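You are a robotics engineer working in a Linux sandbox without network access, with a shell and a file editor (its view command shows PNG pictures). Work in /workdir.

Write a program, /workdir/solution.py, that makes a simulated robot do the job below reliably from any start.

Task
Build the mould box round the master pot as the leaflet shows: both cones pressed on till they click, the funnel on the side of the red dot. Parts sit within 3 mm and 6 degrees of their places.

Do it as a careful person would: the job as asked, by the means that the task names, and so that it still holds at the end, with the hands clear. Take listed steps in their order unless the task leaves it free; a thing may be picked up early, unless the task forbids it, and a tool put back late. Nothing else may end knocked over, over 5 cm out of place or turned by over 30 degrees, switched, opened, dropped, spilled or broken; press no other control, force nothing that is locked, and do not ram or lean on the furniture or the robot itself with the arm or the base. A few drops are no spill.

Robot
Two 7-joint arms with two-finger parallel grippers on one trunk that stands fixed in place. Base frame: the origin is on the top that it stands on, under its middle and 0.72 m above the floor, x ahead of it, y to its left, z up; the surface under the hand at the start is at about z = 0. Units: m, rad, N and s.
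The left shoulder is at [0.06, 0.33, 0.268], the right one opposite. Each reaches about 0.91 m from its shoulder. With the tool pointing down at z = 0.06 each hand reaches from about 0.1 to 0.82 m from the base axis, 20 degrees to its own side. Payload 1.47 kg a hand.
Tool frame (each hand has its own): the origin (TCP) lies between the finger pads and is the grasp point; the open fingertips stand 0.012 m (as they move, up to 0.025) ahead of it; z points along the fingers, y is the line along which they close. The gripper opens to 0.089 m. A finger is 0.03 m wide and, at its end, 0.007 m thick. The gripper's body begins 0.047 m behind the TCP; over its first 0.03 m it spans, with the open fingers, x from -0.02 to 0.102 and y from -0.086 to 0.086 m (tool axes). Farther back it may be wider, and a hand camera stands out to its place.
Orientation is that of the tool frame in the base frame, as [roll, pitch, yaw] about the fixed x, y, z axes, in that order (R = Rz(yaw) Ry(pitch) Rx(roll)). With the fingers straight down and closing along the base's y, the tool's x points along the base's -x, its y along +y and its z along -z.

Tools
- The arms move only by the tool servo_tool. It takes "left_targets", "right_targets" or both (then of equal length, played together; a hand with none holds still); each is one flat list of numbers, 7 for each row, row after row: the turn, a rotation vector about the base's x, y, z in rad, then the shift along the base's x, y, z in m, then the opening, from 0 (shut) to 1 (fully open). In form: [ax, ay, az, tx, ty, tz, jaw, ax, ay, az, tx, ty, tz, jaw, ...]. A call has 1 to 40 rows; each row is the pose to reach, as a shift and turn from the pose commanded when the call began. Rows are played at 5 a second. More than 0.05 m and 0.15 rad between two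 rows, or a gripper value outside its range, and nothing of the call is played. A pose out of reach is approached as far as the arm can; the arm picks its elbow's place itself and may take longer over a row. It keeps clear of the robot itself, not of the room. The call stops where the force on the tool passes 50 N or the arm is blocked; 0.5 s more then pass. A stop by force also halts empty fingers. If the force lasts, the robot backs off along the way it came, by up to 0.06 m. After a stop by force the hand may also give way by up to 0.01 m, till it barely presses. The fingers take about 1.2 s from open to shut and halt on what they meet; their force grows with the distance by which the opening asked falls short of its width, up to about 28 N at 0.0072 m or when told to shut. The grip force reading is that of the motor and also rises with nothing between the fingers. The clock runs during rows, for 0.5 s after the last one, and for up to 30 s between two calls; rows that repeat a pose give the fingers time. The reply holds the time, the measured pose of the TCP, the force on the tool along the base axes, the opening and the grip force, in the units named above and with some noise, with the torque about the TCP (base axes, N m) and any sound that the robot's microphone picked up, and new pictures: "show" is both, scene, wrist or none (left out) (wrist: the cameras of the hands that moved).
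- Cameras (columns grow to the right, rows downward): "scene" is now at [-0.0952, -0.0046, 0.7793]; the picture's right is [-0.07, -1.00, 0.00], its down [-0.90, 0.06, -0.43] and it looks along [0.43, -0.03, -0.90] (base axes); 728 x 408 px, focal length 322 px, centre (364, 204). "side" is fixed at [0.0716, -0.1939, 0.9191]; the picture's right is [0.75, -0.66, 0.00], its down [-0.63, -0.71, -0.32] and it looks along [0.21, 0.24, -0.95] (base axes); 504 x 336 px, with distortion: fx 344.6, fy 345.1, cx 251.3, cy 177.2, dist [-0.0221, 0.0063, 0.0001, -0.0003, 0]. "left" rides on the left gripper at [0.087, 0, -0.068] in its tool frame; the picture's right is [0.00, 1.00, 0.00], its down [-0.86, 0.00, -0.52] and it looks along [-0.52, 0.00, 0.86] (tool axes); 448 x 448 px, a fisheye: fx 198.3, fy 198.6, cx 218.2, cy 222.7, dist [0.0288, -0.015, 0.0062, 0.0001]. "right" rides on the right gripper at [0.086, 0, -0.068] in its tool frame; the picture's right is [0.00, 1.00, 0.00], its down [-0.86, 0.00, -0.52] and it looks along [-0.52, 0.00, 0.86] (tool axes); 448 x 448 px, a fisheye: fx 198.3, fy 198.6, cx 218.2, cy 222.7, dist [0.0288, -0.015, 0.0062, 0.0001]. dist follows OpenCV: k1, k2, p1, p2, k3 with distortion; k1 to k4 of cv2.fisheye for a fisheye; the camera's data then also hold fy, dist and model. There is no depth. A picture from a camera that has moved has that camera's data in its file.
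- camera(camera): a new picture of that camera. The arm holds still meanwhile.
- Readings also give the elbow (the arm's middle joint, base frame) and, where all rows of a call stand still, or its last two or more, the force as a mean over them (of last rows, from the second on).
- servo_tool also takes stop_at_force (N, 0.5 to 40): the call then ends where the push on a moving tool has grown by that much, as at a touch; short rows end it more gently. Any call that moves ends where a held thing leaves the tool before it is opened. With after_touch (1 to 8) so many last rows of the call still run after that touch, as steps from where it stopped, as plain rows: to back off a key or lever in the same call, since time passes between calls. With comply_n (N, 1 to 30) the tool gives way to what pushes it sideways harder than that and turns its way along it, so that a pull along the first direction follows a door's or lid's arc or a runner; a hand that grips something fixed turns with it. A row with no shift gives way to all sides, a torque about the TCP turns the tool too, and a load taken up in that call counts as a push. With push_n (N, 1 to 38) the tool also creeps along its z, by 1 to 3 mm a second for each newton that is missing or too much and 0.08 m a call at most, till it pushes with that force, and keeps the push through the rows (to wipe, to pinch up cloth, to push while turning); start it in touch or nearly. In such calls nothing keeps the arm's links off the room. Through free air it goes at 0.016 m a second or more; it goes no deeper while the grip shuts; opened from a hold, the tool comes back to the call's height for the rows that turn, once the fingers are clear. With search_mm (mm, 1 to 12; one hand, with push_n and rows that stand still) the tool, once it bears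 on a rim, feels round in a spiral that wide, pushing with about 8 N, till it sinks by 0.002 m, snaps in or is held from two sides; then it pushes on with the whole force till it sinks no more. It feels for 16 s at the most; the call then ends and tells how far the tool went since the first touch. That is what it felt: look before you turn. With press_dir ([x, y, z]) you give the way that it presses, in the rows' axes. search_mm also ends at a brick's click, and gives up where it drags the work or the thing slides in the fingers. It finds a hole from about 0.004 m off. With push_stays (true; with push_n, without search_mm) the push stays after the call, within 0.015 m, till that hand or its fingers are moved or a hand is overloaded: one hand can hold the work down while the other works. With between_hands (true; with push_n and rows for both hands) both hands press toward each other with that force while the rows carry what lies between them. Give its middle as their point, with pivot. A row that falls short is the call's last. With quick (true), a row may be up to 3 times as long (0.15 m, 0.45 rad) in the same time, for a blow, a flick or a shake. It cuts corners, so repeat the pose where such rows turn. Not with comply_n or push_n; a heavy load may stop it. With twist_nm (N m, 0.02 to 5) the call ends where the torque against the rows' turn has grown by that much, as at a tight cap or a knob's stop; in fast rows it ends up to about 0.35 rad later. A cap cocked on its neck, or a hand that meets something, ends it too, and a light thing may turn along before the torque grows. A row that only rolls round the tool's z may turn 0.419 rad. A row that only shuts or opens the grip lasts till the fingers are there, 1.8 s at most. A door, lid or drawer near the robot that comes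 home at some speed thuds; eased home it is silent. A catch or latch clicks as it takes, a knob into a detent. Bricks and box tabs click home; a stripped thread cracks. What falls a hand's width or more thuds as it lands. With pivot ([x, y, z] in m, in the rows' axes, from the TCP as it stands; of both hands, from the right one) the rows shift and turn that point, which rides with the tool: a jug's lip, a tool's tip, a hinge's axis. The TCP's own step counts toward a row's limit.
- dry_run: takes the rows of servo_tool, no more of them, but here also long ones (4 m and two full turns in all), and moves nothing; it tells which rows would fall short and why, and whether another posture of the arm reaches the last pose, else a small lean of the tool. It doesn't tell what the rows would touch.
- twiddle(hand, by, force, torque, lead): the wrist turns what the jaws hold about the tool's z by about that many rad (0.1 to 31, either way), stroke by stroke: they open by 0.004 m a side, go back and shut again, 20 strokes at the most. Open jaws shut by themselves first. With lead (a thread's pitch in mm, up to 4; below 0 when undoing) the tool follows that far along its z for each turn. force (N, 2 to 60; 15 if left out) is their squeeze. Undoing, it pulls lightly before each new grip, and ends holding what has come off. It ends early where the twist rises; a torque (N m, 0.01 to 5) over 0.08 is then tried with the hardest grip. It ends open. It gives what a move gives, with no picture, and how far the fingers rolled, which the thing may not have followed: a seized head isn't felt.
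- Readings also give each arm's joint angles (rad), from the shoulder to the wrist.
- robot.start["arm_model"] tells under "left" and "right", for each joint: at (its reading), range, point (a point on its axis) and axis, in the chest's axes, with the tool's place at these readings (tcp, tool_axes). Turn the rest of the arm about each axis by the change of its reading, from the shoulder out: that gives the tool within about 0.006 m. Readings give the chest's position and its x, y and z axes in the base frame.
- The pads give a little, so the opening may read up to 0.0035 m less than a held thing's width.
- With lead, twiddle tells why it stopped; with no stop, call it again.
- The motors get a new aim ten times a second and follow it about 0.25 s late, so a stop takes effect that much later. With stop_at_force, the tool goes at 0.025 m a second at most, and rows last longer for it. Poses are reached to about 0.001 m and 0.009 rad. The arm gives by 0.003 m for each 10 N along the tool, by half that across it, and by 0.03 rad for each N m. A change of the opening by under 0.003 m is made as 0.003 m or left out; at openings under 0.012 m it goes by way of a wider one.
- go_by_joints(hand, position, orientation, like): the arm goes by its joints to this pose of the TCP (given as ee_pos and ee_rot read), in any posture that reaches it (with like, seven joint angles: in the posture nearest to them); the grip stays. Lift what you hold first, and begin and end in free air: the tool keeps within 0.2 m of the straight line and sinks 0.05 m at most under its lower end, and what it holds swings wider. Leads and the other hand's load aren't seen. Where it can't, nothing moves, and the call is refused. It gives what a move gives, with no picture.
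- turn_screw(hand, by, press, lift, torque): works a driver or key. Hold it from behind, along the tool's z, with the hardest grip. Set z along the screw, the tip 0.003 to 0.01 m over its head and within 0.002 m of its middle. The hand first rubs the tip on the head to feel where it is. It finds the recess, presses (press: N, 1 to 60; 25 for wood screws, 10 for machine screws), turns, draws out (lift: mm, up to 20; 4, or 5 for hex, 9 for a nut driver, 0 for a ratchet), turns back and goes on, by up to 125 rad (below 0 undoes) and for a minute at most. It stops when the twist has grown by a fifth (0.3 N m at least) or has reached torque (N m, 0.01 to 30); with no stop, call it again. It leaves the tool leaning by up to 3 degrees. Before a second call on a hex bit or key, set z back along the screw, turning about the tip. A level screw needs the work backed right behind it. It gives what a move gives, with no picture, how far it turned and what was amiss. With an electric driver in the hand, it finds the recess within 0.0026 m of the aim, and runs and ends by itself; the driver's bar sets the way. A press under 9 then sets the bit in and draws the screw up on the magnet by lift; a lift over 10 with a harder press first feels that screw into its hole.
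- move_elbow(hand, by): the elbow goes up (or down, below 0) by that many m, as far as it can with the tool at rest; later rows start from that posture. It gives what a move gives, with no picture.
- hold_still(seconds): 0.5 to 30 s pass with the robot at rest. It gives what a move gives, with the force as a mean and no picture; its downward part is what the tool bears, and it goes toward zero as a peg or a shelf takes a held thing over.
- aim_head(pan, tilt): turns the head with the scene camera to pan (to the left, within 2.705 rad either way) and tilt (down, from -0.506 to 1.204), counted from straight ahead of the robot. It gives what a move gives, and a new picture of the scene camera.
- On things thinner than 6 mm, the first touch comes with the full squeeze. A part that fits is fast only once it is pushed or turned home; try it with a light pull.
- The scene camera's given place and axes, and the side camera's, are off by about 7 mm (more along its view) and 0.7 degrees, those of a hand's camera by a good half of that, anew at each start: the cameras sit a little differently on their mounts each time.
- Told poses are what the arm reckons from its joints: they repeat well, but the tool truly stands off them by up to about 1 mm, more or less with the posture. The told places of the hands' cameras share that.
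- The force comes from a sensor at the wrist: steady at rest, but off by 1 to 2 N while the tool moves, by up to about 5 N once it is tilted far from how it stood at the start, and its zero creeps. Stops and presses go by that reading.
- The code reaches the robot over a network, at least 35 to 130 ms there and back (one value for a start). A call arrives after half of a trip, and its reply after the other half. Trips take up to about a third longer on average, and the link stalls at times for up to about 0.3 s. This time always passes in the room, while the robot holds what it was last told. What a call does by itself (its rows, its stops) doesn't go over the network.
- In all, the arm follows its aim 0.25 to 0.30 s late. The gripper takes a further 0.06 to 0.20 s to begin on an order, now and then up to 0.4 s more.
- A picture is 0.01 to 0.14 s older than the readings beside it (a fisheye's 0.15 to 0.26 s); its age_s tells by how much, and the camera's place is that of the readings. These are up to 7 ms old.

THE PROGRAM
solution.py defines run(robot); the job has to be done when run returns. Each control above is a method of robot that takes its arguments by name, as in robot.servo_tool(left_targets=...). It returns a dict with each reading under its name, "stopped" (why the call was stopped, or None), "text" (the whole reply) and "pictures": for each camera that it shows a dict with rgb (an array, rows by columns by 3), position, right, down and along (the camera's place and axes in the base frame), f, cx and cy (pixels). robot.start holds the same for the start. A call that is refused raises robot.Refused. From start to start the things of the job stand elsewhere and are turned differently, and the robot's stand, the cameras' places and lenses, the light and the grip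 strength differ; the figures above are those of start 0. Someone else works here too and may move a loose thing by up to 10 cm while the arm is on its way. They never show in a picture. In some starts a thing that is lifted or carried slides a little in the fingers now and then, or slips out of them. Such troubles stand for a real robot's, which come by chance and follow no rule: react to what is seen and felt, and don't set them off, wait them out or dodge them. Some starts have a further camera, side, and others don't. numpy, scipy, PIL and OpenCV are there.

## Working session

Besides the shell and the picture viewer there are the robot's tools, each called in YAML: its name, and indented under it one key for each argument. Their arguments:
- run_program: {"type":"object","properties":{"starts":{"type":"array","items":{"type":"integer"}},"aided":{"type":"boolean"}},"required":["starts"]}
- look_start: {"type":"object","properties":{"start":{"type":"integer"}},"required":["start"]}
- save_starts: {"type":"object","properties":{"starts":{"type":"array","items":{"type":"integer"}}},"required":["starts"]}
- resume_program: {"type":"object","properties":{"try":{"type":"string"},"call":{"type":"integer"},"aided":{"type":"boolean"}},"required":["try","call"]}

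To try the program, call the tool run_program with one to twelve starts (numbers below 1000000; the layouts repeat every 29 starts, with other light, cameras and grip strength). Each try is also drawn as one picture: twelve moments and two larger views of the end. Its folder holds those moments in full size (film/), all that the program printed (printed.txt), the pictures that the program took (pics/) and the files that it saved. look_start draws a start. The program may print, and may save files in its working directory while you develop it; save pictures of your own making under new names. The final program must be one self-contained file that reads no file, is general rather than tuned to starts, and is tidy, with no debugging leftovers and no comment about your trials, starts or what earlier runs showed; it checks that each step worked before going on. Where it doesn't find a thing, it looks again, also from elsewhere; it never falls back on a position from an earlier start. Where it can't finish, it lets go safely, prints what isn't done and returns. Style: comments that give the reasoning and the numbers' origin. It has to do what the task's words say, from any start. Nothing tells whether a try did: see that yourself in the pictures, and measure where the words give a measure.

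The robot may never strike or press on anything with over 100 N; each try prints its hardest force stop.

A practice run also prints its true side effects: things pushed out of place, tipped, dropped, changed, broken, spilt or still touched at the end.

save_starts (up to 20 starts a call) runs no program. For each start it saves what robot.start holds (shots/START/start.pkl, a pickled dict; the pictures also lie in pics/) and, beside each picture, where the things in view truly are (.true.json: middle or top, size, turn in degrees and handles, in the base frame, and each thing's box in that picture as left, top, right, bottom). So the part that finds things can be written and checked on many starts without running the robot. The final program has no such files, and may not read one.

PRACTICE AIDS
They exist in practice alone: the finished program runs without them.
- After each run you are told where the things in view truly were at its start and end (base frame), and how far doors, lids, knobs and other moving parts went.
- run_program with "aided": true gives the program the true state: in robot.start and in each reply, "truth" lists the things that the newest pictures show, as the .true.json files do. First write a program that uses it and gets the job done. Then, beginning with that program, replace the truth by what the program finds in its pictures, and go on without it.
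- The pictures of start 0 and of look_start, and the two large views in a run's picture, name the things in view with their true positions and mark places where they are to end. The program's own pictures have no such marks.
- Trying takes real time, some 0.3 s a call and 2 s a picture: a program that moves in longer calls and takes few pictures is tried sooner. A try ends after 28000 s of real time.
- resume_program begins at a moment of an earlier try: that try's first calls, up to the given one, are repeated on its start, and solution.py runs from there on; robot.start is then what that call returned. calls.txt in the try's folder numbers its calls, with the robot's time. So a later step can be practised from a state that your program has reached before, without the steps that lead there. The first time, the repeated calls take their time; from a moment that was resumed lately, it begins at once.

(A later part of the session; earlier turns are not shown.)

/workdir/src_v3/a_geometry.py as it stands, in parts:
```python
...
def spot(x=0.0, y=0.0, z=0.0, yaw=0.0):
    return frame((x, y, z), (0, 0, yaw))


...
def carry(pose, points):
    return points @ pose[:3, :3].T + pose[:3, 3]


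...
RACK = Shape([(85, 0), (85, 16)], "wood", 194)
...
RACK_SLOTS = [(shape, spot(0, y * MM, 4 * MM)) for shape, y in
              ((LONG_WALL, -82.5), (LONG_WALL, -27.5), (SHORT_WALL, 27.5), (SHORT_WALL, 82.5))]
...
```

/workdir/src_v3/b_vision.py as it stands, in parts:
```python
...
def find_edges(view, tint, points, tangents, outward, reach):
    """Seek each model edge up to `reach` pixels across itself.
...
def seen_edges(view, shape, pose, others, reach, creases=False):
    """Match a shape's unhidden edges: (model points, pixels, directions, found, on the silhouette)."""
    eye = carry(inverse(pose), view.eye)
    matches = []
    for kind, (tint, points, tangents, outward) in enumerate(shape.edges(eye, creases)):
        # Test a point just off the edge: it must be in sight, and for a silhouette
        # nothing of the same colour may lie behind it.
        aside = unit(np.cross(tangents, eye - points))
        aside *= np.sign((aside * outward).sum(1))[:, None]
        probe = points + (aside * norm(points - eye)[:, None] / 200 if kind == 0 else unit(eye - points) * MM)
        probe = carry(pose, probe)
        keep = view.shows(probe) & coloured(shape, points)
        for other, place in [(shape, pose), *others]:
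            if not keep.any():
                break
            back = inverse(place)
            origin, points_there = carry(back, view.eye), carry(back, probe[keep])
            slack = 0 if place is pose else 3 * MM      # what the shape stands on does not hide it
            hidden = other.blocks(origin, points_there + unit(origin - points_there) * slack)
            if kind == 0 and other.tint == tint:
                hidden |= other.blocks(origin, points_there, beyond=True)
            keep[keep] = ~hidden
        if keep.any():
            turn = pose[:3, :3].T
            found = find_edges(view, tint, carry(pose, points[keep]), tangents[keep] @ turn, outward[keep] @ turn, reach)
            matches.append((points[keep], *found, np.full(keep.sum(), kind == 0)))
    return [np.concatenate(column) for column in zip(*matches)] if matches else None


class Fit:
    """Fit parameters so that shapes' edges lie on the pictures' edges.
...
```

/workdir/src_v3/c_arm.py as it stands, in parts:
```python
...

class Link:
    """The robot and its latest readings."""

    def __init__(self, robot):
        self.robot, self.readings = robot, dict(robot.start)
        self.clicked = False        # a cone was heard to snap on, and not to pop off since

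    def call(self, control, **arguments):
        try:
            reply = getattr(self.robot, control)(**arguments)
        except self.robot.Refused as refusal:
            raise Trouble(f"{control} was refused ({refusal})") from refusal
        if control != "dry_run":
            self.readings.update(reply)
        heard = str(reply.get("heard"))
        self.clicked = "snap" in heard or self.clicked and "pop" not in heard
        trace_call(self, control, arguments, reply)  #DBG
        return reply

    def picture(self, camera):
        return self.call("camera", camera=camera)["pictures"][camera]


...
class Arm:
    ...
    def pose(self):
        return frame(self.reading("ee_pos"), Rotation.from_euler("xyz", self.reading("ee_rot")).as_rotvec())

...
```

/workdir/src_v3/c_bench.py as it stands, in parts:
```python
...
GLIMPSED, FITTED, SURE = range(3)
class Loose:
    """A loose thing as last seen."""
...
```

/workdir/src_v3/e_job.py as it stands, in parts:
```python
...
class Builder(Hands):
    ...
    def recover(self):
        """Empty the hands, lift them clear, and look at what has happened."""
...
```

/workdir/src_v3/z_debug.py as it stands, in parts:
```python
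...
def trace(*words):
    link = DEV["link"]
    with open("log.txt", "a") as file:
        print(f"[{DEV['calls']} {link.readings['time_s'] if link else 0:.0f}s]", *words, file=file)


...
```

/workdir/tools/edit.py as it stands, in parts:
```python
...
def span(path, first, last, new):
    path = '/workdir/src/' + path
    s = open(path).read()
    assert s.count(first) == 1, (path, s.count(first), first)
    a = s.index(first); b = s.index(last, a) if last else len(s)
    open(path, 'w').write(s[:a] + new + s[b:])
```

```bash
cd /workdir && cat src/e_job.py; cat build.sh; cat tools/sm.sh; cat tools/lg.sh
```

```text
# --------------------------------------------------------------------------- the job

GROOVE_FLOOR = 4 * MM
BRIDGE_SEAT = 72 * MM       # groove floor + the short walls' notches (76) - the bridge's feet (8)

# A step of the leaflet: the part, its poses in the plate's frame (any one will do), and the
# height above them at which it would first touch if it missed its seat.
Step = namedtuple("Step", "name shape seats entry")


def either_way(pose):
    return [pose, pose @ spot(yaw=np.pi)]


STEPS = [Step("the first cone", CONE, all_round(PEGS[0]), 8 * MM),
         Step("the second cone", CONE, all_round(PEGS[1]), 8 * MM),
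         Step("the pot", POT, all_round(spot(z=PLATE_TOP)), 11 * MM),
         Step("the first long wall", LONG_WALL, either_way(spot(0, 44 * MM, GROOVE_FLOOR)), 12 * MM),
         Step("the second long wall", LONG_WALL, either_way(spot(0, -44 * MM, GROOVE_FLOOR)), 12 * MM),
         Step("the first short wall", SHORT_WALL, either_way(spot(53 * MM, 0, GROOVE_FLOOR, np.pi / 2)), 84 * MM),
         Step("the second short wall", SHORT_WALL, either_way(spot(-53 * MM, 0, GROOVE_FLOOR, np.pi / 2)), 84 * MM),
         Step("the bridge", BRIDGE, [spot(z=BRIDGE_SEAT)], 16 * MM),
         Step("the weight pin", PIN, all_round(spot(z=PLATE_TOP + POT.high[2])), 32 * MM),
         Step("the funnel", FUNNEL, all_round(spot(36 * MM, 0, BRIDGE_SEAT + 12 * MM)), 12 * MM)]
PLATE_DOUBT = [0.001] * 3 + [0.003, 0.003, 0.006]       # how far off the arm may place it
MOVES_A_STEP = 12       # looking again, moving aside and trying anew all count

# Where a part that has caught on an edge is tried next: two rings round the aim.
PECKS = [np.zeros(3), *(level(k * 120 * DEG + turn) * 1.2 * MM for turn in (0, 60 * DEG) for k in range(3)),
         *(level(k * 144 * DEG) * 2.6 * MM for k in range(5))]


def is_at(shape, pose, seat):
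    """Within the task's 3 mm and 6 degrees, less a margin for the measurement."""
    shift, turn = apart(pose @ frame(shape.middle), seat @ frame(shape.middle))
    return shift < 2.5 * MM and (norm(pose[:3, 2] - seat[:3, 2]) if shape.spun else turn) < 4.5 * DEG


class Builder(Hands):
    """The steps of the leaflet."""

    def overviews(self):
        """Pictures of the whole table: from the head as it is, from the head aimed anew, from the hands."""
        yield View(self.link.picture("scene"))
        for pan in (0.0, 0.4):
            yield View(self.link.call("aim_head", pan=pan, tilt=1.1)["pictures"]["scene"])
        for arm in self.arms:
            self.go_to_best([arm], [tool_pose((0.26, 0.1 * arm.side, 0.34), 0)], 0, FULL_OPENING)
            yield arm.look()

    def prepare(self):
        """Map the table and calibrate the hands' cameras."""
        bench = self.bench
        for arm in self.arms:
            # Nothing is known yet, so the hand first comes up and in toward its shoulder.
            drawn_in = arm.shoulder + 0.35 * level(arm.polar(arm.pose)[1]) + UP * 0.09
            risen = raised(arm.pose, drawn_in[2] - arm.pose[2, 3])
            arm.follow(line(arm.pose, risen) + line(risen, shifted(risen, drawn_in - risen[:3, 3])))
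            arm.go_plainly(arm.park)
        for overview in self.overviews():
            plate = find_plate(overview)
            rack = None if plate is None else find_rack(overview, plate)
            if rack is not None:
                bench.plate, bench.rack, bench.leaflet = plate, rack, find_leaflet(overview, plate)
                if bench.leaflet is not None:
                    break
        if bench.rack is None:
            raise Trouble("the plate and the rack of walls were not found")
        trace("scene", show(bench.plate), show(bench.rack), show(bench.leaflet))  #DBG
        bench.loose = [Loose(shape, bench.rack @ slot, SURE) for shape, slot in RACK_SLOTS]
        views, plates = zip(*(self.calibrate(arm) for arm in self.arms))
        views, plate = sum(views, []), between(*plates, 0.5)
        # The overview is off by up to 2 cm; the plate, now measured, tells by how much.
        shift = frame(plate[:3, 3] - bench.plate[:3, 3])
        overview.pose, bench.plate, bench.rack = shift @ overview.pose, plate, shift @ bench.rack
        if bench.leaflet is not None:
            bench.leaflet = shift @ bench.leaflet
        self.measure_rack(views)
        for view in (overview, *views):
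            bench.survey(view)
        trace_view(self, view)  #DBG

    def calibrate(self, arm):
        """Find the camera's true mount from three sides of the plate; returns the views and the plate."""
        for height in (0.19, 0.22):
            views = self.look_round([arm], self.bench.plate[:3, 3], height)
            guess = next((plate for plate in map(find_plate, views) if plate is not None), self.bench.plate)
            fit = Fit(views, lambda x: [(PLATE, guess @ spot(x[0], x[1], 0, x[2]))],
                      [0.02, 0.02, 0.1, 0.005, 0.005, 0.008, 0.008, 0.008, 0.008], [14, 10, 6, 4, 3, 2, 2],
                      [(BOSS, guess)], lambda x: HAND_CAMERA @ frame(x[3:6], x[6:]))
            trace(f"calibrated {arm.name} {len(views)}", show(fit.pose), np.round(fit.x * 1000, 1), f"{fit.merit:.2f}")  #DBG
            if len(views) > 1 and fit.merit > GOOD_FIT:
                arm.mount = fit.lens(fit.x)
                return views, fit.pose
        raise Trouble(f"the {arm.name} hand's camera does not make out the plate")

    def measure_rack(self, views):
        bench = self.bench
        fit = Fit(views, lambda x: [(shape, bench.rack @ spot(x[0], x[1], 0, x[2]) @ slot) for shape, slot in RACK_SLOTS],
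                  [0.01, 0.01, 0.05], [10, 7, 4, 3, 2], [(RACK, bench.rack)])
        bench.rack = bench.rack @ spot(fit.x[0], fit.x[1], 0, fit.x[2])
        bench.loose = [Loose(shape, bench.rack @ slot, SURE) for shape, slot in RACK_SLOTS]
        trace("rack", show(bench.rack), f"{fit.merit:.2f}")  #DBG

    def measure_load(self, arm, view):
        """The fit of the held part.  One picture can't tell a slide down from a shift sideways
        well, so a slide is only believed where it is too large for an error of the grasp."""
        shape, tool = arm.load.shape, arm.pose
        guess, axes = tool @ arm.load.held, tool[:3, :3]
        middle = carry(guess, shape.middle)

        def layout(x):
            return [(shape, shifted(turned(guess, axes @ x[3:6], middle), axes @ x[:3] - UP * x[6]))]

        depth, pitch = (0.0002, 0.01) if shape.spun else (0.002, 0.03)
        fit = Fit([view], layout, [0.0005, 0.001, depth / 4, 0.004, pitch, 0.01, 0.008], [14, 9, 6, 4, 3],
                  creases=not shape.spun)
        if fit.x[6] > 3 * MM and fit.merit > POOR_FIT:
            trace_fit("SLID", fit)  #DBG
            arm.load = arm.load._replace(held=inverse(tool) @ fit.pose)
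            return fit
        return Fit([view], layout, [0.003, 0.001, depth, 0.004, pitch, 0.01, 1e-6], [8, 6, 4, 3], creases=not shape.spun)

    def sight(self, arm, goal):
        """One picture of the load and the box: the tool pose that puts the load at a goal."""
        bench, view = self.bench, arm.look()
        load = self.measure_load(arm, view)
        trace_fit("held", load)  #DBG
        if load.merit < (POOR_FIT if arm.load.shape.spun else FAIR_FIT):
            raise Trouble("it has shifted in the fingers")
        box = [(PLATE, np.eye(4)), *(part for part in bench.built.values() if not part[0].spun)]
        others = [(other, bench.plate @ seat) for other, seat in bench.on_plate() if other.spun]
        plate = Fit([view], lambda x: [(part, bench.plate @ frame(x[:3], x[3:]) @ seat) for part, seat in box],
                    PLATE_DOUBT, [4, 3, 2], [*others, (arm.load.shape, load.pose)])
        trace_fit("plate", plate)  #DBG
        return plate.pose @ inverse(bench.plate) @ goal @ inverse(load.pose) @ arm.pose

    def insert(self, arm, goals, entry):
        """Let the load down into a seat, trying round about where it catches; returns the seat."""
        goal = self.bring(arm, goals, entry + 16 * MM)
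        arm.feel(raised(self.sight(arm, goal), entry + 4 * MM), 3, 5 * MM)
        for peck in PECKS:
            tool = self.sight(arm, goal)
            aim = shifted(tool, peck)
            arm.settle(raised(aim, entry + 3 * MM))
            # A wall's groove is tight and may need a firm push; the pads hold about 20 N.
            for force in (3, 10):
                arm.feel(raised(aim, -6 * MM), force)
                height = arm.pose[2, 3] - tool[2, 3]
                trace(f"DEPTH {NAMES[arm.load.shape]} {force} N {np.round((arm.pose - tool)[:3, 3] * 1000, 1)}")  #DBG
                if height < 4 * MM:
                    return goal
            arm.move(raised(arm.pose, max(entry - height, 0) + 4 * MM), 0.01)
        raise Trouble("it would not go in")

    def press_home(self, arm):
        """A cone clicks at 9 to 20 N; the arm gives by 0.3 mm for each of them."""
        for force in (15, 20, 28):
            if not self.link.clicked:
                arm.play(line(arm.pose, raised(arm.pose, -force * 0.5 * MM), 2 * MM), stop_at_force=force)
                trace("press", force, self.link.clicked, arm.reading("force"))  #DBG
        if not self.link.clicked:
            raise Trouble("it did not click")

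    def leave_in(self, arm, seat):
        """Let go of the load in its seat, and see that it has stayed there; returns it."""
        thing = self.let_go(arm, seat)
        fit = fit_free([arm.look()], thing.shape, seat, 0.001, 0.01, [4, 3, 2], self.bench.things(without=thing),
                       creases=not thing.shape.spun)
        trace_fit("seated", fit)  #DBG
        if fit.merit < FAIR_FIT:
            raise Trouble("it is not seen in its place")
        if apart(fit.pose, seat)[1] > 1:        # the bridge is the wrong way round
            thing.pose = seat @ spot(yaw=np.pi)
        thing.grade = SURE
        return thing

    def fetch(self, thing, goals):
        """The arm that holds a thing ready for a goal, or None if it had to be put elsewhere first."""
        shape, lean = thing.shape, lean_of(thing.pose) / DEG
        if shape is CONE and lies(thing.pose):
            # The gripper can't get level so near the plate.  Set down on the boss and leaning
            # by about 20 degrees, the cone rights itself.
            top = self.bench.plate @ spot(z=BOSS_TOP)
            goals = [top @ resting(CONE, lean, heading) for heading in HEADINGS for lean in (16, 20, 24)]
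            arm = self.take(thing, goals)
            if arm:
                return self.put_down(arm, goals)
        else:
            arm = self.take(thing, goals)
            if arm:
                return arm
        usual = shape is CONE or shape not in WALLS and min(abs(lean - rest) for rest in RESTS[shape]) < 25
        giver = None if usual else self.take(thing, [], anyhow=True)
        if giver:
            taker = self.hand_over(giver, goals)
            # Which end of the bridge has the funnel's hole only shows well from above.
            return self.put_down(taker, self.free_spot(shape, np.eye(4))) if shape is BRIDGE else taker
        if not self.move_aside(thing):
            thing.grade = GLIMPSED
            self.clear_round(thing)
        return None

    def clear_round(self, thing):
        """Move away the nearest of the kit's parts that may keep the fingers from a thing."""
        def gap(other):
            return norm(other.centre - thing.centre) - other.shape.radius - thing.shape.radius

        others = [other for other in self.bench.loose
                  if other is not thing and other.shape not in (HOLDER, *WALLS) and gap(other) < 0.06]
        if not others or not self.move_aside(self.examine(min(others, key=gap), [])):
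            raise Trouble("no way to take it was found")

    def advance(self, number):
        """Do the next thing that a step needs, as things are now."""
        bench, step = self.bench, STEPS[number]
        goals = [bench.plate @ seat for seat in step.seats]

        def is_home():
            return (any(is_at(step.shape, thing.pose, goal) for goal in goals)
                    and (step.shape is not CONE or self.link.clicked))

        self.handled = None
        thing = self.examine(self.locate(step.shape), goals[:2])
        arm = None if is_home() else self.fetch(thing, goals)
        if arm:
            seat = self.insert(arm, goals, step.entry)
            if step.shape is CONE:
                self.press_home(arm)
            thing = self.leave_in(arm, seat)
        if thing in bench.loose and thing.grade == SURE and is_home():
            bench.loose.remove(thing)
            bench.built[number] = step.shape, step.seats[0]
            self.link.clicked = False

    def recover(self):
        """Empty the hands, lift them clear, and look at what has happened."""
        bench = self.bench
        if self.handled:
            bench.tumbled.add(self.handled)
        for arm in sorted(self.arms, key=lambda arm: bool(arm.load)):
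            load, arm.load = arm.load, None
            if load and arm.opening > 3 * MM:
                arm.load = load._replace(width=arm.opening)
                self.set_aside(arm)
            elif load:
                below = arm.pose[:3, 3] * (1, 1, 0)
                bench.loose.append(Loose(load.shape, shifted(resting(load.shape, RESTS[load.shape][0], 0), below)))
                arm.feel(backed(arm.pose, max(0.02, 0.16 - arm.pose[2, 3])), 8, 5 * MM)
                self.look(arm)
            elif not arm.is_near(arm.park):
                arm.feel(backed(arm.pose, np.clip(0.14 - arm.pose[2, 3], 0, HOVER)), 8, 5 * MM)
                self.look(arm)

    def set_aside(self, arm):
        """Put the load away: a wall into the rack, anything else on the table."""
        shape, held, _ = arm.load
        arm.feel(backed(arm.pose, 0.04), 15, 5 * MM)
        slots = [pose for slot in self.bench.free_slots(shape) for pose in either_way(slot)]
        if slots:
            with contextlib.suppress(Trouble):
                self.leave_in(arm, self.insert(arm, slots, 12 * MM))
        if arm.load:
            self.put_down(arm, self.free_spot(shape, arm.pose @ held))

    def complete(self, number):
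        """Work at a step till its part is seen in its seat."""
        step, problem = STEPS[number], "its part did not stay in its seat"
        trace("=====", step.name)  #DBG
        self.failed, self.mirages = [], []
        for _ in range(MOVES_A_STEP):
            try:
                if any(arm.load for arm in self.arms):
                    self.recover()
                self.advance(number)
            except Trouble as trouble:
                problem = trouble
                trace("TROUBLE", trouble)  #DBG
                with contextlib.suppress(Trouble):
                    self.recover()
            if number in self.bench.built:
                self.bench.tumbled.discard(step.shape)
                checkpoint(self, f"built{number + 1}")  #DBG
                return
        raise Trouble(f"{step.name}: {problem}")

    def review(self):
        """See the finished box from three sides, and strike off any part that has left its seat."""
        bench = self.bench
        views = self.look_round(self.arms, bench.plate[:3, 3], 0.23)
        things = [(PLATE, np.eye(4)), *bench.built.values()]
        plate = Fit(views, lambda x: [(part, bench.plate @ frame(x[:3], x[3:]) @ seat) for part, seat in things],
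                    PLATE_DOUBT, [4, 3, 2]).pose
        for number, (shape, seat) in list(bench.built.items()):
            if views and shape not in (CONE, POT):      # these are boxed in, and hardly seen
                others = [(other, plate @ place) for other, place in things if place is not seat]
                fit = fit_free(views, shape, plate @ seat, 0.0005, 0.005, [4, 3, 2], others)
                trace_fit("final", fit)  #DBG
                if fit.merit < POOR_FIT or not is_at(shape, fit.pose, plate @ seat):
                    del bench.built[number]

    def withdraw(self):
        """Leave the hands empty and out of the way, whatever has happened."""
        for arm in sorted(self.arms, key=lambda arm: bool(arm.load)):
            with contextlib.suppress(Trouble):
                if arm.load:
                    self.recover()
            with contextlib.suppress(Trouble):
                if arm.load:        # at worst it is set down on whatever lies below
                    arm.feel(raised(arm.pose, -arm.pose[2, 3]), 2, 5 * MM)
                    self.let_go(arm, arm.pose @ arm.load.held)
            with contextlib.suppress(Trouble):
                self.park(arm)


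def run(robot):
    builder = Builder(robot)
    try:
        builder.prepare()
        checkpoint(builder, "prepared")  #DBG
        for number in range(len(STEPS)):
            builder.complete(number)
        builder.review()
    except Trouble as trouble:
        print(f"Stopped at {trouble}.")
    finally:
        builder.withdraw()
    missing = [step.name for number, step in enumerate(STEPS) if number not in builder.bench.built]
    print(f"Not in place: {', '.join(missing)}." if missing else "The mould box is built.")
#!/bin/bash
# dev build keeps lines tagged #DBG; "final" strips them
cd /workdir
if [ "$1" = final ]; then cat src/[a-e]_*.py | grep -v '#DBG' > solution.py
else cat src/[a-e]_*.py src/z_debug.py $1 > solution.py; fi
python -c "import ast;ast.parse(open('/workdir/solution.py').read())"
#!/bin/bash
# sm.sh RUN : one block per start with the notable events
cd /workdir/runs
for d in $(ls -d $1_start* | sort -t t -k3 -n); do
 echo "## $d: $(grep -c 'CHECKPOINT built' $d/log.txt) built, $(tail -1 $d/log.txt | cut -d']' -f1)] dry-fails $(grep -c 'dry:' $d/log.txt) depth-tries $(grep -c DEPTH $d/log.txt)"
 awk '/=====/{step=$0; sub(/.*===== (the )?/,"",step)} /TROUBLE|CRASH|SLID|no plan|meeting|tumbled:|unwind|pop|thud/{print "   " step ": " $0}' $d/log.txt | sed -E 's/  +/ /g; s/\[ /[/g' | cut -c1-${W:-130} | head -${N:-8}
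done
#!/bin/bash
# lg.sh RUN_startN from to : log lines between two call numbers
f=/workdir/runs/$1/log.txt; [ -f $f ] || f=/workdir/runs/$1/printed.txt
awk -v a=${2:-0} -v b=${3:-99999} '{n=substr($1,2)+0; if(n>=a&&n<=b)print}' $f | grep -v -E "${4:-fit (sure|found)|CHECKPOINT}" | sed -E 's/  +/ /g; s/\[ /[/g; s/stopped in row [0-9]+ \([a-z]+ hand\): //; s/; the commanded pose[^{]*//; s/the force on the tool changed by as much as was asked/touch/' | cut -c1-${W:-170}
```

```bash
cd /workdir && cat src/z_debug.py; cat exp/full.py; cat tools/ld.py; cat tools/edit.py; awk 'length>120' src/[a-e]_*.py | grep -v DBG
```

```text
# =========================================================================== development only
import os, pickle, time
NAMES = {v: k for k, v in list(globals().items()) if isinstance(v, Shape)}
DEV = dict(calls=0, truth={}, tiles=[], t0=time.time(), link=None, sheet=0)
TRUE_NAMES = {"register cone": CONE, "master pot": POT, "weight pin": PIN, "small funnel": FUNNEL,
              "pouring bridge": BRIDGE, "long wall": LONG_WALL, "short wall": SHORT_WALL}
np.set_printoptions(suppress=True, linewidth=200)


def trace(*words):
    link = DEV["link"]
    with open("log.txt", "a") as file:
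        print(f"[{DEV['calls']} {link.readings['time_s'] if link else 0:.0f}s]", *words, file=file)


def show(pose):
    if pose is None:
        return "None"
    if pose[2, 2] < 0.3 and abs(pose[2, 1]) < 0.3:
        return f"{np.round(pose[:3, 3] * 1000).astype(int)} h{wrap(azimuth(pose[:3, 1]) + np.pi / 2) / DEG:.0f} t{np.arctan2(pose[2, 0], -pose[2, 2]) / DEG:.0f}"
    if abs(pose[2, 1]) >= 0.3:
        return f"{np.round(pose[:3, 3] * 1000).astype(int)} x{np.round(pose[:3, 0], 2)} z{np.round(pose[:3, 2], 2)}"
    return f"{np.round(pose[:3, 3] * 1000, 1)} yaw{azimuth(pose[:3, 0]) / DEG:.1f} lean{lean_of(pose) / DEG:.1f}"


def trace_call(link, control, arguments, reply):
    DEV["link"] = link
    DEV["calls"] += 1
    if control == "dry_run" and "every row" not in reply["text"]:
        trace("   dry:", reply["text"][:150])
    if "truth" in reply and reply.get("pictures"):
        DEV["truth"] = reply["truth"]
    extra = {k: v for k, v in reply.items() if not k.startswith(("left_", "right_")) and k not in
             ("stopped", "text", "time_s", "pictures", "chest position", "chest axes", "head pan, tilt", "truth", "taken")}
    extra = {k: v for k, v in extra.items() if "allow a turn" not in k and "stopped in row" not in k and "stops so far" not in k}
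    if control == "servo_tool" and (extra or (reply["stopped"] and "as much as was asked" not in reply["stopped"])):
        trace("   reply:", reply["stopped"], extra)


def true_of(shape, point):
    truth = DEV["truth"]
    things = truth.get("things", []) if isinstance(truth, dict) else truth
    things = [t for t in things if TRUE_NAMES.get(t["name"]) is shape]
    return min(things, key=lambda t: norm(t["centre"] - point), default=None)


def trace_view(hands, view):
    words = []
    for thing in hands.bench.loose:
        if thing.shape in WALLS and thing.grade == SURE and lean_of(thing.pose) < 0.05:
            continue
        middle = carry(thing.pose, thing.shape.middle)
        true = true_of(thing.shape, middle)
        error = f" e{np.round((middle - true['centre']) * 1000).astype(int)}" if true and thing.grade else ""
        yaw = azimuth(thing.pose[:3, 2 if lies(thing.pose) else 0]) / DEG
        words.append(f"{NAMES[thing.shape]}{np.round(middle[:2] * 1000).astype(int)} l{lean_of(thing.pose) / DEG:.0f} y{yaw:.0f} g{thing.grade}{error}")
    trace("map", " | ".join(w for w in words if w not in DEV.get("words", ())), "; all:", "".join(sorted(w[0] for w in words)))
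    DEV["words"] = words


def trace_fit(name, fit):
    trace(f"   fit {name}: x {np.round(fit.x * 1000, 1)} swell {fit.swell:.1f} merit {fit.merit:.2f} n {fit.count}")
    things = fit.layout(fit.x)
    if name in ("sure", "plate"):
        return
    for view in {id(m[0]): m[0] for m in fit.matches}.values():
        image = np.clip(view.rgb, 0, 255).astype(np.uint8)[..., ::-1]
        matches = [m for m in fit.matches if m[0] is view]
        model = np.vstack([view.pixels(carry(things[m[1]][1], m[2])) for m in matches])
        low = np.maximum(model.min(0) - 22, 0).astype(int)
        high = np.minimum(model.max(0) + 22, view.size).astype(int)
        if (high <= low).any():
            continue
        scale = 330 / max(high - low)
        image = cv2.resize(image[low[1]:high[1], low[0]:high[0]], None, fx=scale, fy=scale, interpolation=cv2.INTER_CUBIC)
        found = np.vstack([m[3][m[5]] for m in matches])
        for points, colour in ((found, (0, 255, 0)), (model, (255, 0, 255))):
            for point in np.round((points - low + 0.5) * scale - 0.5).astype(int):
                cv2.circle(image, tuple(int(v) for v in point), 1 if scale > 3 else 0, colour, -1)
        tile = np.zeros((332, 332, 3), np.uint8)
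        tile[:image.shape[0], :image.shape[1]] = image
        cv2.putText(tile, f"{DEV['calls']} {name} {fit.merit:.2f}", (3, 15), 0, 0.5, (0, 255, 255), 1)
        cv2.imwrite(f"fit_{DEV['calls']:04d}_{len(DEV['tiles']):03d}_{name}.jpg", tile, [1, 92])
        DEV["tiles"].append(name)


class _Saver(pickle.Pickler):
    def persistent_id(self, thing):
        return NAMES[thing] if isinstance(thing, Shape) else None


class _Loader(pickle.Unpickler):
    def persistent_load(self, name):
        return globals()[name]


def checkpoint(builder, name):
    bench = builder.bench
    state = dict(bench={k: v for k, v in vars(bench).items() if k != "loose"}, loose=[vars(t) for t in bench.loose],
                 arms=[{k: v for k, v in vars(arm).items() if k not in ("link", "load")} for arm in builder.arms], calls=DEV["calls"])
    with open(f"state_{name}.pkl", "wb") as file:
        _Saver(file).dump(state)
    trace(f"CHECKPOINT {name} real {time.time() - DEV['t0']:.0f}s")


def restore(builder, path):
    state = _Loader(open(path, "rb")).load()
    vars(builder.bench).update(state["bench"])
    builder.bench.loose = [Loose(**t) for t in state["loose"]]
    for arm, values in zip(builder.arms, state["arms"]):
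        vars(arm).update(values)
    DEV["calls"], DEV["link"] = state["calls"], builder.link


def guarded(function):
    import traceback, collections
    spent = collections.Counter()

    class Timed:
        def __init__(self, robot):
            self.robot = robot

        def __getattr__(self, name):
            thing = getattr(self.robot, name)
            if name in ("start", "Refused"):
                return thing

            def call(**arguments):
                t = time.time()
                try:
                    return thing(**arguments)
                finally:
                    spent[name] += time.time() - t
                    spent["n_" + name] += 1
            return call

    def run(robot):
        try:
            function(Timed(robot))
            print(f"finished, real {time.time() - DEV['t0']:.0f}s")
        except Exception:
            trace("CRASH", traceback.format_exc())
            print(''.join(traceback.format_exc().splitlines(True)[-4:]))
        trace("SPENT", {k: round(v) for k, v in spent.items()}, f"cpu {time.process_time():.0f} real {time.time() - DEV['t0']:.0f}")
    return run


def trace_look(arm):
    with open("looks.pkl", "ab") as file:
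        _Saver(file).dump(dict(calls=DEV["calls"] + 1, name=arm.name, tool=arm.pose, mount=arm.mount, opening=arm.opening, load=arm.load and tuple(arm.load)))
run = guarded(run)
import sys,json,glob,time,pickle,os
sys.path[:0]=['/workdir','/workdir/tools']
import solution as S
from solution import *
from solution import _Loader
S.trace=lambda *w: print(*w)
def picture(png):
    d=json.load(open(png[:-4]+'.json'));d['rgb']=cv2.imread(png)[...,::-1].copy()
    return d
def state(run,name):
    st=_Loader(open(f'/workdir/runs/{run}/state_{name}.pkl','rb')).load()
    b=Bench();vars(b).update(st['bench']);b.loose=[Loose(**t) for t in st['loose']]
    return b
def looks(run):
    out=[]
    with open(f'/workdir/runs/{run}/looks.pkl','rb') as f:
        while True:
            try: out.append(_Loader(f).load())
            except EOFError: break
    pngs=sorted(p for p in glob.glob(f'/workdir/runs/{run}/pics/*.png') if ('left' in p or 'right' in p) and '/000_' not in p)
    pngs.sort(key=lambda p:int(os.path.basename(p).split('_')[0]))
    for l,p in zip(out,pngs): l['png']=p
    return {l['calls']:l for l in out}
def view(run,call):
    l=looks(run)[call]
    v=View(picture(l['png']),l['tool'],l['mount'],l['opening']); v.look=l
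    return v
def tile(v,things,matches=(),size=400,pad=25):
    im=np.clip(v.rgb,0,255).astype(np.uint8)[...,::-1]
    P=np.vstack([v.pixels(carry(p,e[1])) for s,p in things for e in s.edges(carry(inverse(p),v.eye))])
    lo=np.maximum(P.min(0)-pad,0).astype(int);hi=np.minimum(P.max(0)+pad,v.size).astype(int)
    sc=size/max(hi-lo)
    im=cv2.resize(im[lo[1]:hi[1],lo[0]:hi[0]],None,fx=sc,fy=sc,interpolation=cv2.INTER_CUBIC)
    F=[m[3][m[5]] for m in matches if m[0] is v]
    for pts,c in ((np.vstack(F) if F else [],(0,255,0)),(P,(255,0,255))):
        for q in pts: cv2.circle(im,tuple(int(a) for a in np.round((q-lo+.5)*sc-.5)),1,c,-1)
    out=np.zeros((size,size,3),np.uint8); out[:im.shape[0],:im.shape[1]]=im[:size,:size]
    return out
def save(tiles,path='/workdir/view/m.png',cols=4):
    h=max(t.shape[0] for t in tiles); w=max(t.shape[1] for t in tiles)
    im=np.zeros((h*((len(tiles)-1)//cols+1),w*min(cols,len(tiles)),3),np.uint8)
    for i,t in enumerate(tiles): im[i//cols*h:i//cols*h+t.shape[0],i%cols*w:i%cols*w+t.shape[1]]=t
    cv2.imwrite(path,im)
def bgr(v): return np.ascontiguousarray(np.clip(v.rgb,0,255).astype(np.uint8)[...,::-1])
def sub(path, old, new):
    path = '/workdir/src/' + path
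    s = open(path).read()
    assert s.count(old) == 1, (path, s.count(old), old)
    open(path, 'w').write(s.replace(old, new))
def span(path, first, last, new):
    path = '/workdir/src/' + path
    s = open(path).read()
    assert s.count(first) == 1, (path, s.count(first), first)
    a = s.index(first); b = s.index(last, a) if last else len(s)
    open(path, 'w').write(s[:a] + new + s[b:])
            found = find_edges(view, tint, carry(pose, points[keep]), tangents[keep] @ turn, outward[keep] @ turn, reach)
        fit = Fit(views, lambda x: [(shape, bench.rack @ spot(x[0], x[1], 0, x[2]) @ slot) for shape, slot in RACK_SLOTS],
        return Fit([view], layout, [0.003, 0.001, depth, 0.004, pitch, 0.01, 1e-6], [8, 6, 4, 3], creases=not shape.spun)
```

```bash
cd /workdir && tools/lg.sh 029_start23 95 130; echo; tools/lg.sh 029_start26 92 112; echo; tools/lg.sh 029_start25 150 160
```

```text
[96 139s] plan right cost 10.4 pick [85 213 27] h-75 t-5 open 31 place [244 87 56] h120 t66 refused 0
[107 162s] gripped 0.0 of 15; off [-0.1 -0.7 0.1] F [0.1 -0.2 0.1]
[108 163s] TROUBLE the fingers did not close on it
[111 167s] map POT[11 108] l0 y-2 g1 e[0 0 0] | CONE[-4 173] l95 y177 g1 e[0 1 0] ; all: BCFHPP
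[115 177s] map POT[11 109] l0 y-3 g1 e[0 1 0] | CONE[-3 173] l95 y178 g1 e[1 1 0] ; all: BCFHPP
[128 201s] tumbled: [0.28 0. 0.5 0. 0.36 0.43] [6 172 8] h-2 t-85
[128 201s] fit tumbled: x [-0.6 -0.7 -0.1 -0.1 0.2 0.7] swell -0.4 merit 0.67 n 148
[128 201s] map CONE[-4 172] l95 y178 g2 e[0 0 0] ; all: BCFHPP
[128 201s] 12 picks
[130 201s] plan right cost 6.7 pick [-16 173 27] h178 t-5 open 31 place [245 87 56] h120 t66 refused 0

[94 143s] map PIN[225 -273] l90 y73 g0 | BRIDGE[542 -297] l0 y-139 g1 e[0 0 0] | CONE[516 -212] l95 y-16 g2 e[0 0 0] | HOLDER[312 -269] l0 y180 g1 ; all: BCFHPP
[94 143s] 2 picks
[94 143s] no plan: refused 0
[94 143s] 362 picks
[96 143s] plan right cost 5.3 pick [516 -213 30] h90 t25 open 38 place [180 -80 30] h135 t25 refused 0
[106 160s] gripped 0.0 of 22; off [0.3 0.2 -0.1] F [1.5 0.6 1.6]
[107 162s] TROUBLE the fingers did not close on it
[110 166s] map FUNNEL[420 -107] l0 y7 g1 e[0 1 0] | CONE[601 -214] l95 y-9 g1 e[0 0 0] | PIN[248 -246] l90 y-156 g0 | HOLDER[313 -269] l0 y179 g1 ; all: BCFHPP

[153 237s] fit seated: x [-0.2 0.4 0.2 3.2 0.2 -0. ] swell 0.1 merit 0.92 n 34
[153 237s] ===== the pot
[153 237s] 364 picks
[155 237s] plan left cost 1.0 pick [468 100 37] h-51 t-0 open 67 place [337 50 53] h-45 t0 refused 0
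[158 245s] TROUBLE it is not as it was
```

```bash
cd /workdir && python - <<'EOF'
from tools.edit import *
sub('c_arm.py','''class Link:''','''# A picture with nothing usable in it can leave the sums without data: that is trouble too.
MISHAPS = (Trouble, ArithmeticError, IndexError, ValueError, cv2.error)


class Link:''')
sub('e_job.py','''            except Trouble as trouble:
                problem = trouble
                trace("TROUBLE", trouble)  #DBG
                with contextlib.suppress(Trouble):
                    self.recover()''','''            except MISHAPS as trouble:
                problem = trouble
                trace("TROUBLE", trouble if isinstance(trouble, Trouble) else __import__("traceback").format_exc())  #DBG
                with contextlib.suppress(*MISHAPS):
                    self.recover()''')
s=open('src/e_job.py').read()
a=s.index('    def withdraw'); 
s=s[:a]+s[a:].replace('contextlib.suppress(Trouble)','contextlib.suppress(*MISHAPS)').replace('except Trouble as trouble','except MISHAPS as trouble')
open('src/e_job.py','w').write(s)
sub('b_vision.py','''            turn = pose[:3, :3].T
            found = find_edges(view, tint, carry(pose, points[keep]), tangents[keep] @ turn, outward[keep] @ turn, reach)
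''','''            directions = np.array([tangents[keep], outward[keep]]) @ pose[:3, :3].T
            found = find_edges(view, tint, carry(pose, points[keep]), *directions, reach)
''')
span('e_job.py','''        fit = Fit(views, lambda x: [(shape, bench.rack @''','''        bench.loose = [Loose(shape, bench.rack @ slot, SURE) for shape, slot in RACK_SLOTS]
        trace("rack"''','''
        def rack(x):
            return bench.rack @ spot(x[0], x[1], 0, x[2])

        fit = Fit(views, lambda x: [(shape, rack(x) @ slot) for shape, slot in RACK_SLOTS],
                  [0.01, 0.01, 0.05], [10, 7, 4, 3, 2], [(RACK, bench.rack)])
        bench.rack = rack(fit.x)
''')
sub('e_job.py','''        depth, pitch = (0.0002, 0.01) if shape.spun else (0.002, 0.03)
        fit = Fit([view], layout, [0.0005, 0.001, depth / 4, 0.004, pitch, 0.01, 0.008], [14, 9, 6, 4, 3],
                  creases=not shape.spun)
''','''        depth, pitch, creases = (0.0002, 0.01, False) if shape.spun else (0.002, 0.03, True)
        fit = Fit([view], layout, [0.0005, 0.001, depth / 4, 0.004, pitch, 0.01, 0.008], [14, 9, 6, 4, 3],
                  creases=creases)
''')
sub('e_job.py','[8, 6, 4, 3], creases=not shape.spun)','[8, 6, 4, 3], creases=creases)')
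EOF
./build.sh exp/full.py; awk 'length>118' src/[a-e]_*.py | grep -v DBG
```

```text
    return [pose @ frame(turn=(flip, 0, 0)) @ frame(-colour_centre(shape)) for pose in poses[:4] for flip in (0, np.pi)]
                        [(0, 14, "y", 6), (49, 63, "y", 6), (-49, 63, "y", 6), (28, 42, "z", 84), (-28, 42, "z", 84)])}
STANDING = {CONE: (0, 4, [0, 15]), LONG_WALL: (0, 12, [0, 20, -15, 40, -30, 60]), SHORT_WALL: (0, 10, [0, 20, -15, 40])}
            square = frame(point, Rotation.from_matrix(np.array([np.cross(across, down), across, down]).T).as_rotvec())
                tool = square @ frame(turn=(0, tilt * DEG, 0)) @ frame((-pad * MM, 0, from_tip * MM - tip_ahead(width)))
            path = self.way_to(taker, before, grasp.opening, [*things, (shape, pose)], line(before, pose @ grasp.tool))
```

run_program:
  starts: [65,82,67,68,70,71,73,74]
  aided: true

```text
start 65: the program ran to its end; ended at 526 s after 410 calls; force stops 0; side effects: none; picture: runs/030_start65/film.png
truly, at the start (base frame, m): master pot middle [0.16, 0.106, 0.024], turned 171.0 degrees; long wall middle [0.207, 0.315, 0.046], turned -90.0 degrees; short wall middle [0.317, 0.315, 0.046], turned -90.0 degrees; long wall middle [0.262, 0.315, 0.046], turned -90.0 degrees; short wall middle [0.372, 0.315, 0.046], turned -90.0 degrees; pouring bridge middle [0.355, -0.123, 0.012], turned 147.0 degrees; weight pin middle [0.439, 0.21, 0.01], turned 18.0 degrees; small funnel middle [0.35, -0.019, 0.014], turned 161.0 degrees; register cone middle [0.405, 0.105, 0.007], turned -85.0 degrees; register cone middle [0.411, 0.053, 0.007], turned -161.0 degrees; mould box leaflet middle [0.581, 0.092, 0.128], turned -89.0 degrees
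truly, at the end (base frame, m): master pot middle [0.287, 0.101, 0.04], turned 158.0 degrees; long wall middle [0.243, 0.1, 0.046], turned -90.0 degrees; short wall middle [0.287, 0.047, 0.046], turned -180.0 degrees; long wall middle [0.331, 0.1, 0.046], turned -90.0 degrees; short wall middle [0.287, 0.153, 0.046], turned 0.0 degrees; pouring bridge middle [0.288, 0.101, 0.084], turned -90.0 degrees; weight pin middle [0.288, 0.101, 0.094], turned -36.0 degrees; small funnel middle [0.288, 0.064, 0.104], turned 120.0 degrees; register cone middle [0.314, 0.064, 0.026], turned -33.0 degrees; register cone middle [0.26, 0.136, 0.026], turned -39.0 degrees; spiral plate middle [0.246, -0.798, 0.013], turned -100.0 degrees
The mould box is built.
finished, real 461s

start 82: the program ran to its end; ended at 584 s after 425 calls; force stops 0; side effects: none; picture: runs/030_start82/film.png
truly, at the start (base frame, m): master pot middle [0.208, -0.237, 0.024], turned 85.0 degrees; long wall middle [0.257, 0.215, 0.046], turned -90.0 degrees; short wall middle [0.367, 0.215, 0.046], turned -90.0 degrees; long wall middle [0.312, 0.215, 0.046], turned -90.0 degrees; short wall middle [0.422, 0.215, 0.046], turned -90.0 degrees; pouring bridge middle [0.298, -0.324, 0.012], turned 169.0 degrees; weight pin middle [0.178, 0.103, 0.01], turned -145.0 degrees; small funnel middle [0.432, -0.1, 0.014], turned -161.0 degrees; register cone middle [0.348, -0.219, 0.007], turned 165.0 degrees; register cone middle [0.215, 0.017, 0.007], turned 54.0 degrees; mould box leaflet middle [0.608, -0.007, 0.128], turned -89.0 degrees; sliding pin middle [0.327, -0.515, 0.016], turned -83.0 degrees
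truly, at the end (base frame, m): master pot middle [0.337, 0.0, 0.04], turned 100.0 degrees; long wall middle [0.293, 0.0, 0.046], turned -90.0 degrees; short wall middle [0.337, -0.053, 0.046], turned -180.0 degrees; long wall middle [0.381, 0.0, 0.046], turned -90.0 degrees; short wall middle [0.337, 0.053, 0.046], turned 0.0 degrees; pouring bridge middle [0.338, 0.001, 0.084], turned -90.0 degrees; weight pin middle [0.338, 0.001, 0.094], turned -162.0 degrees; small funnel middle [0.338, -0.035, 0.104], turned -46.0 degrees; register cone middle [0.31, 0.036, 0.026], turned 156.0 degrees; register cone middle [0.364, -0.036, 0.026], turned 140.0 degrees
The mould box is built.
finished, real 484s

start 67: the program ran to its end; ended at 575 s after 431 calls; force stops 0; side effects: none; picture: runs/030_start67/film.png
truly, at the start (base frame, m): master pot middle [0.19, -0.091, 0.024], turned -113.0 degrees; long wall middle [0.257, 0.215, 0.046], turned -90.0 degrees; short wall middle [0.367, 0.215, 0.046], turned -90.0 degrees; long wall middle [0.312, 0.215, 0.046], turned -90.0 degrees; short wall middle [0.422, 0.215, 0.046], turned -90.0 degrees; pouring bridge middle [0.386, -0.18, 0.012], turned -161.0 degrees; weight pin middle [0.166, 0.043, 0.01], turned -150.0 degrees; small funnel middle [0.479, 0.022, 0.021], turned -168.0 degrees; register cone middle [0.443, -0.293, 0.007], turned 169.0 degrees; register cone middle [0.399, -0.108, 0.007], turned -35.0 degrees; mould box leaflet middle [0.631, 0.018, 0.128], turned -89.0 degrees; sliding pin middle [0.327, -0.515, 0.016], turned -83.0 degrees; votive mould middle [0.417, -0.54, 0.025], turned 90.0 degrees; sliding pin middle [0.267, -0.515, 0.016], turned -91.0 degrees
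truly, at the end (base frame, m): master pot middle [0.337, 0.0, 0.04], turned -128.0 degrees; long wall middle [0.293, 0.001, 0.046], turned -90.0 degrees; short wall middle [0.337, -0.053, 0.046], turned -180.0 degrees; long wall middle [0.381, 0.001, 0.046], turned -90.0 degrees; short wall middle [0.337, 0.053, 0.046], turned -180.0 degrees; pouring bridge middle [0.338, 0.0, 0.084], turned -90.0 degrees; weight pin middle [0.338, 0.0, 0.094], turned -137.0 degrees; small funnel middle [0.338, -0.035, 0.104], turned -168.0 degrees; register cone middle [0.31, 0.036, 0.026], turned -42.0 degrees; register cone middle [0.364, -0.036, 0.026], turned -41.0 degrees
The mould box is built.
finished, real 487s

start 68: the program ran to its end; ended at 879 s after 707 calls; force stops 0; side effects: none; picture: runs/030_start68/film.png
truly, at the start (base frame, m): master pot middle [0.066, 0.172, 0.024], turned -127.0 degrees; long wall middle [0.207, 0.365, 0.046], turned -90.0 degrees; short wall middle [0.317, 0.365, 0.046], turned -90.0 degrees; long wall middle [0.262, 0.365, 0.046], turned -90.0 degrees; short wall middle [0.372, 0.365, 0.046], turned -90.0 degrees; pouring bridge middle [0.373, -0.088, 0.012], turned -27.0 degrees; weight pin middle [0.137, 0.084, 0.01], turned -100.0 degrees; small funnel middle [0.194, -0.137, 0.021], turned -44.0 degrees; register cone middle [0.381, -0.012, 0.007], turned 41.0 degrees; register cone middle [0.169, 0.13, 0.007], turned -83.0 degrees; mould box leaflet middle [0.561, 0.111, 0.128], turned -92.0 degrees
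truly, at the end (base frame, m): master pot middle [0.287, 0.15, 0.04], turned -152.0 degrees; long wall middle [0.243, 0.15, 0.046], turned 90.0 degrees; short wall middle [0.287, 0.097, 0.046], turned 0.0 degrees; long wall middle [0.331, 0.15, 0.046], turned -90.0 degrees; short wall middle [0.287, 0.203, 0.046], turned -180.0 degrees; pouring bridge middle [0.288, 0.15, 0.084], turned -90.0 degrees; weight pin middle [0.288, 0.15, 0.094], turned -55.0 degrees; small funnel middle [0.288, 0.114, 0.104], turned 0.0 degrees; register cone middle [0.26, 0.186, 0.026], turned 153.0 degrees; register cone middle [0.314, 0.114, 0.026], turned 132.0 degrees; spiral plate middle [0.246, -0.748, 0.013], turned -100.0 degrees
The mould box is built.
finished, real 744s

start 70: the program ran to its end; ended at 693 s after 502 calls; force stops 0; side effects: none; picture: runs/030_start70/film.png
truly, at the start (base frame, m): master pot middle [0.19, 0.052, 0.024], turned -132.0 degrees; long wall middle [0.257, 0.265, 0.046], turned -90.0 degrees; short wall middle [0.367, 0.265, 0.046], turned -90.0 degrees; long wall middle [0.312, 0.265, 0.046], turned -90.0 degrees; short wall middle [0.422, 0.265, 0.046], turned -90.0 degrees; pouring bridge middle [0.213, -0.187, 0.012], turned -92.0 degrees; weight pin middle [0.402, -0.104, 0.01], turned -55.0 degrees; small funnel middle [0.423, -0.258, 0.021], turned -112.0 degrees; register cone middle [0.497, -0.075, 0.007], turned 76.0 degrees; register cone middle [0.484, 0.007, 0.007], turned -174.0 degrees; mould box leaflet middle [0.626, 0.061, 0.128], turned -91.0 degrees; votive mould middle [0.417, -0.49, 0.025], turned 90.0 degrees; sliding pin middle [0.327, -0.465, 0.016], turned -83.0 degrees
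truly, at the end (base frame, m): master pot middle [0.336, 0.05, 0.04], turned -151.0 degrees; long wall middle [0.293, 0.05, 0.046], turned -90.0 degrees; short wall middle [0.337, -0.003, 0.046], turned -180.0 degrees; long wall middle [0.381, 0.05, 0.046], turned -90.0 degrees; short wall middle [0.337, 0.103, 0.046], turned 0.0 degrees; pouring bridge middle [0.338, 0.051, 0.084], turned -90.0 degrees; weight pin middle [0.338, 0.051, 0.094], turned -18.0 degrees; small funnel middle [0.338, 0.014, 0.104], turned -104.0 degrees; register cone middle [0.364, 0.014, 0.026], turned -37.0 degrees; register cone middle [0.31, 0.086, 0.026], turned 147.0 degrees
The mould box is built.
finished, real 546s

start 71: the program ran to its end; ended at 580 s after 444 calls; force stops 0; side effects: none; picture: runs/030_start71/film.png
truly, at the start (base frame, m): master pot middle [0.12, -0.076, 0.024], turned -90.0 degrees; long wall middle [0.257, 0.165, 0.046], turned -90.0 degrees; short wall middle [0.367, 0.165, 0.046], turned -90.0 degrees; long wall middle [0.312, 0.165, 0.046], turned -90.0 degrees; short wall middle [0.422, 0.165, 0.046], turned -90.0 degrees; pouring bridge middle [0.397, -0.221, 0.012], turned -11.0 degrees; weight pin middle [0.462, -0.159, 0.01], turned -112.0 degrees; small funnel middle [0.498, -0.379, 0.021], turned -149.0 degrees; register cone middle [0.208, -0.141, 0.007], turned 101.0 degrees; register cone middle [0.425, -0.082, 0.007], turned -70.0 degrees; mould box leaflet middle [0.606, -0.038, 0.128], turned -89.0 degrees; sliding pin middle [0.327, -0.565, 0.016], turned -83.0 degrees
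truly, at the end (base frame, m): master pot middle [0.337, -0.05, 0.04], turned -124.0 degrees; long wall middle [0.293, -0.049, 0.046], turned -90.0 degrees; short wall middle [0.337, -0.103, 0.046], turned -180.0 degrees; long wall middle [0.381, -0.049, 0.046], turned -90.0 degrees; short wall middle [0.337, 0.003, 0.046], turned -180.0 degrees; pouring bridge middle [0.337, -0.049, 0.084], turned -90.0 degrees; weight pin middle [0.338, -0.049, 0.094], turned -21.0 degrees; small funnel middle [0.337, -0.086, 0.104], turned -90.0 degrees; register cone middle [0.31, -0.014, 0.026], turned -47.0 degrees; register cone middle [0.364, -0.086, 0.026], turned -30.0 degrees
The mould box is built.
finished, real 477s

start 73: the program ran to its end; ended at 615 s after 463 calls; force stops 0; side effects: none; picture: runs/030_start73/film.png
truly, at the start (base frame, m): master pot middle [0.097, 0.183, 0.024], turned 33.0 degrees; long wall middle [0.207, 0.315, 0.046], turned -90.0 degrees; short wall middle [0.317, 0.315, 0.046], turned -90.0 degrees; long wall middle [0.262, 0.315, 0.046], turned -90.0 degrees; short wall middle [0.372, 0.315, 0.046], turned -90.0 degrees; pouring bridge middle [0.376, -0.129, 0.012], turned 71.0 degrees; weight pin middle [0.145, 0.039, 0.01], turned 0.0 degrees; small funnel middle [0.079, -0.143, 0.021], turned 68.0 degrees; register cone middle [0.178, 0.143, 0.007], turned -57.0 degrees; register cone middle [0.095, 0.078, 0.007], turned 133.0 degrees; mould box leaflet middle [0.531, 0.156, 0.128], turned -87.0 degrees
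truly, at the end (base frame, m): master pot middle [0.287, 0.1, 0.04], turned 5.0 degrees; long wall middle [0.243, 0.1, 0.046], turned -90.0 degrees; short wall middle [0.287, 0.047, 0.046], turned 180.0 degrees; long wall middle [0.331, 0.1, 0.046], turned -90.0 degrees; short wall middle [0.287, 0.153, 0.046], turned 0.0 degrees; pouring bridge middle [0.288, 0.1, 0.084], turned -90.0 degrees; weight pin middle [0.288, 0.1, 0.094], turned -9.0 degrees; small funnel middle [0.288, 0.063, 0.104], turned 113.0 degrees; register cone middle [0.314, 0.064, 0.026], turned -68.0 degrees; register cone middle [0.26, 0.136, 0.026], turned -84.0 degrees; spiral plate middle [0.246, -0.798, 0.013], turned -100.0 degrees
The mould box is built.
finished, real 504s

start 74: the program ran to its end; ended at 588 s after 443 calls; force stops 0; side effects: none; picture: runs/030_start74/film.png
truly, at the start (base frame, m): master pot middle [0.211, -0.132, 0.024], turned 115.0 degrees; long wall middle [0.207, 0.265, 0.046], turned -90.0 degrees; short wall middle [0.317, 0.265, 0.046], turned -90.0 degrees; long wall middle [0.262, 0.265, 0.046], turned -90.0 degrees; short wall middle [0.372, 0.265, 0.046], turned -90.0 degrees; pouring bridge middle [0.398, -0.181, 0.012], turned -132.0 degrees; weight pin middle [0.043, -0.155, 0.01], turned -75.0 degrees; small funnel middle [0.148, -0.053, 0.021], turned -22.0 degrees; register cone middle [0.171, 0.125, 0.007], turned -155.0 degrees; register cone middle [0.199, 0.083, 0.007], turned 110.0 degrees; mould box leaflet middle [0.548, 0.141, 0.128], turned -82.0 degrees
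truly, at the end (base frame, m): master pot middle [0.287, 0.05, 0.04], turned 113.0 degrees; long wall middle [0.243, 0.05, 0.046], turned -90.0 degrees; short wall middle [0.287, -0.003, 0.046], turned -180.0 degrees; long wall middle [0.331, 0.05, 0.046], turned -90.0 degrees; short wall middle [0.287, 0.103, 0.046], turned 0.0 degrees; pouring bridge middle [0.288, 0.051, 0.084], turned -90.0 degrees; weight pin middle [0.288, 0.051, 0.094], turned -13.0 degrees; small funnel middle [0.288, 0.014, 0.104], turned 29.0 degrees; register cone middle [0.26, 0.086, 0.026], turned -52.0 degrees; register cone middle [0.314, 0.014, 0.026], turned -12.0 degrees; spiral plate middle [0.246, -0.848, 0.013], turned -100.0 degrees
The mould box is built.
finished, real 476s
```

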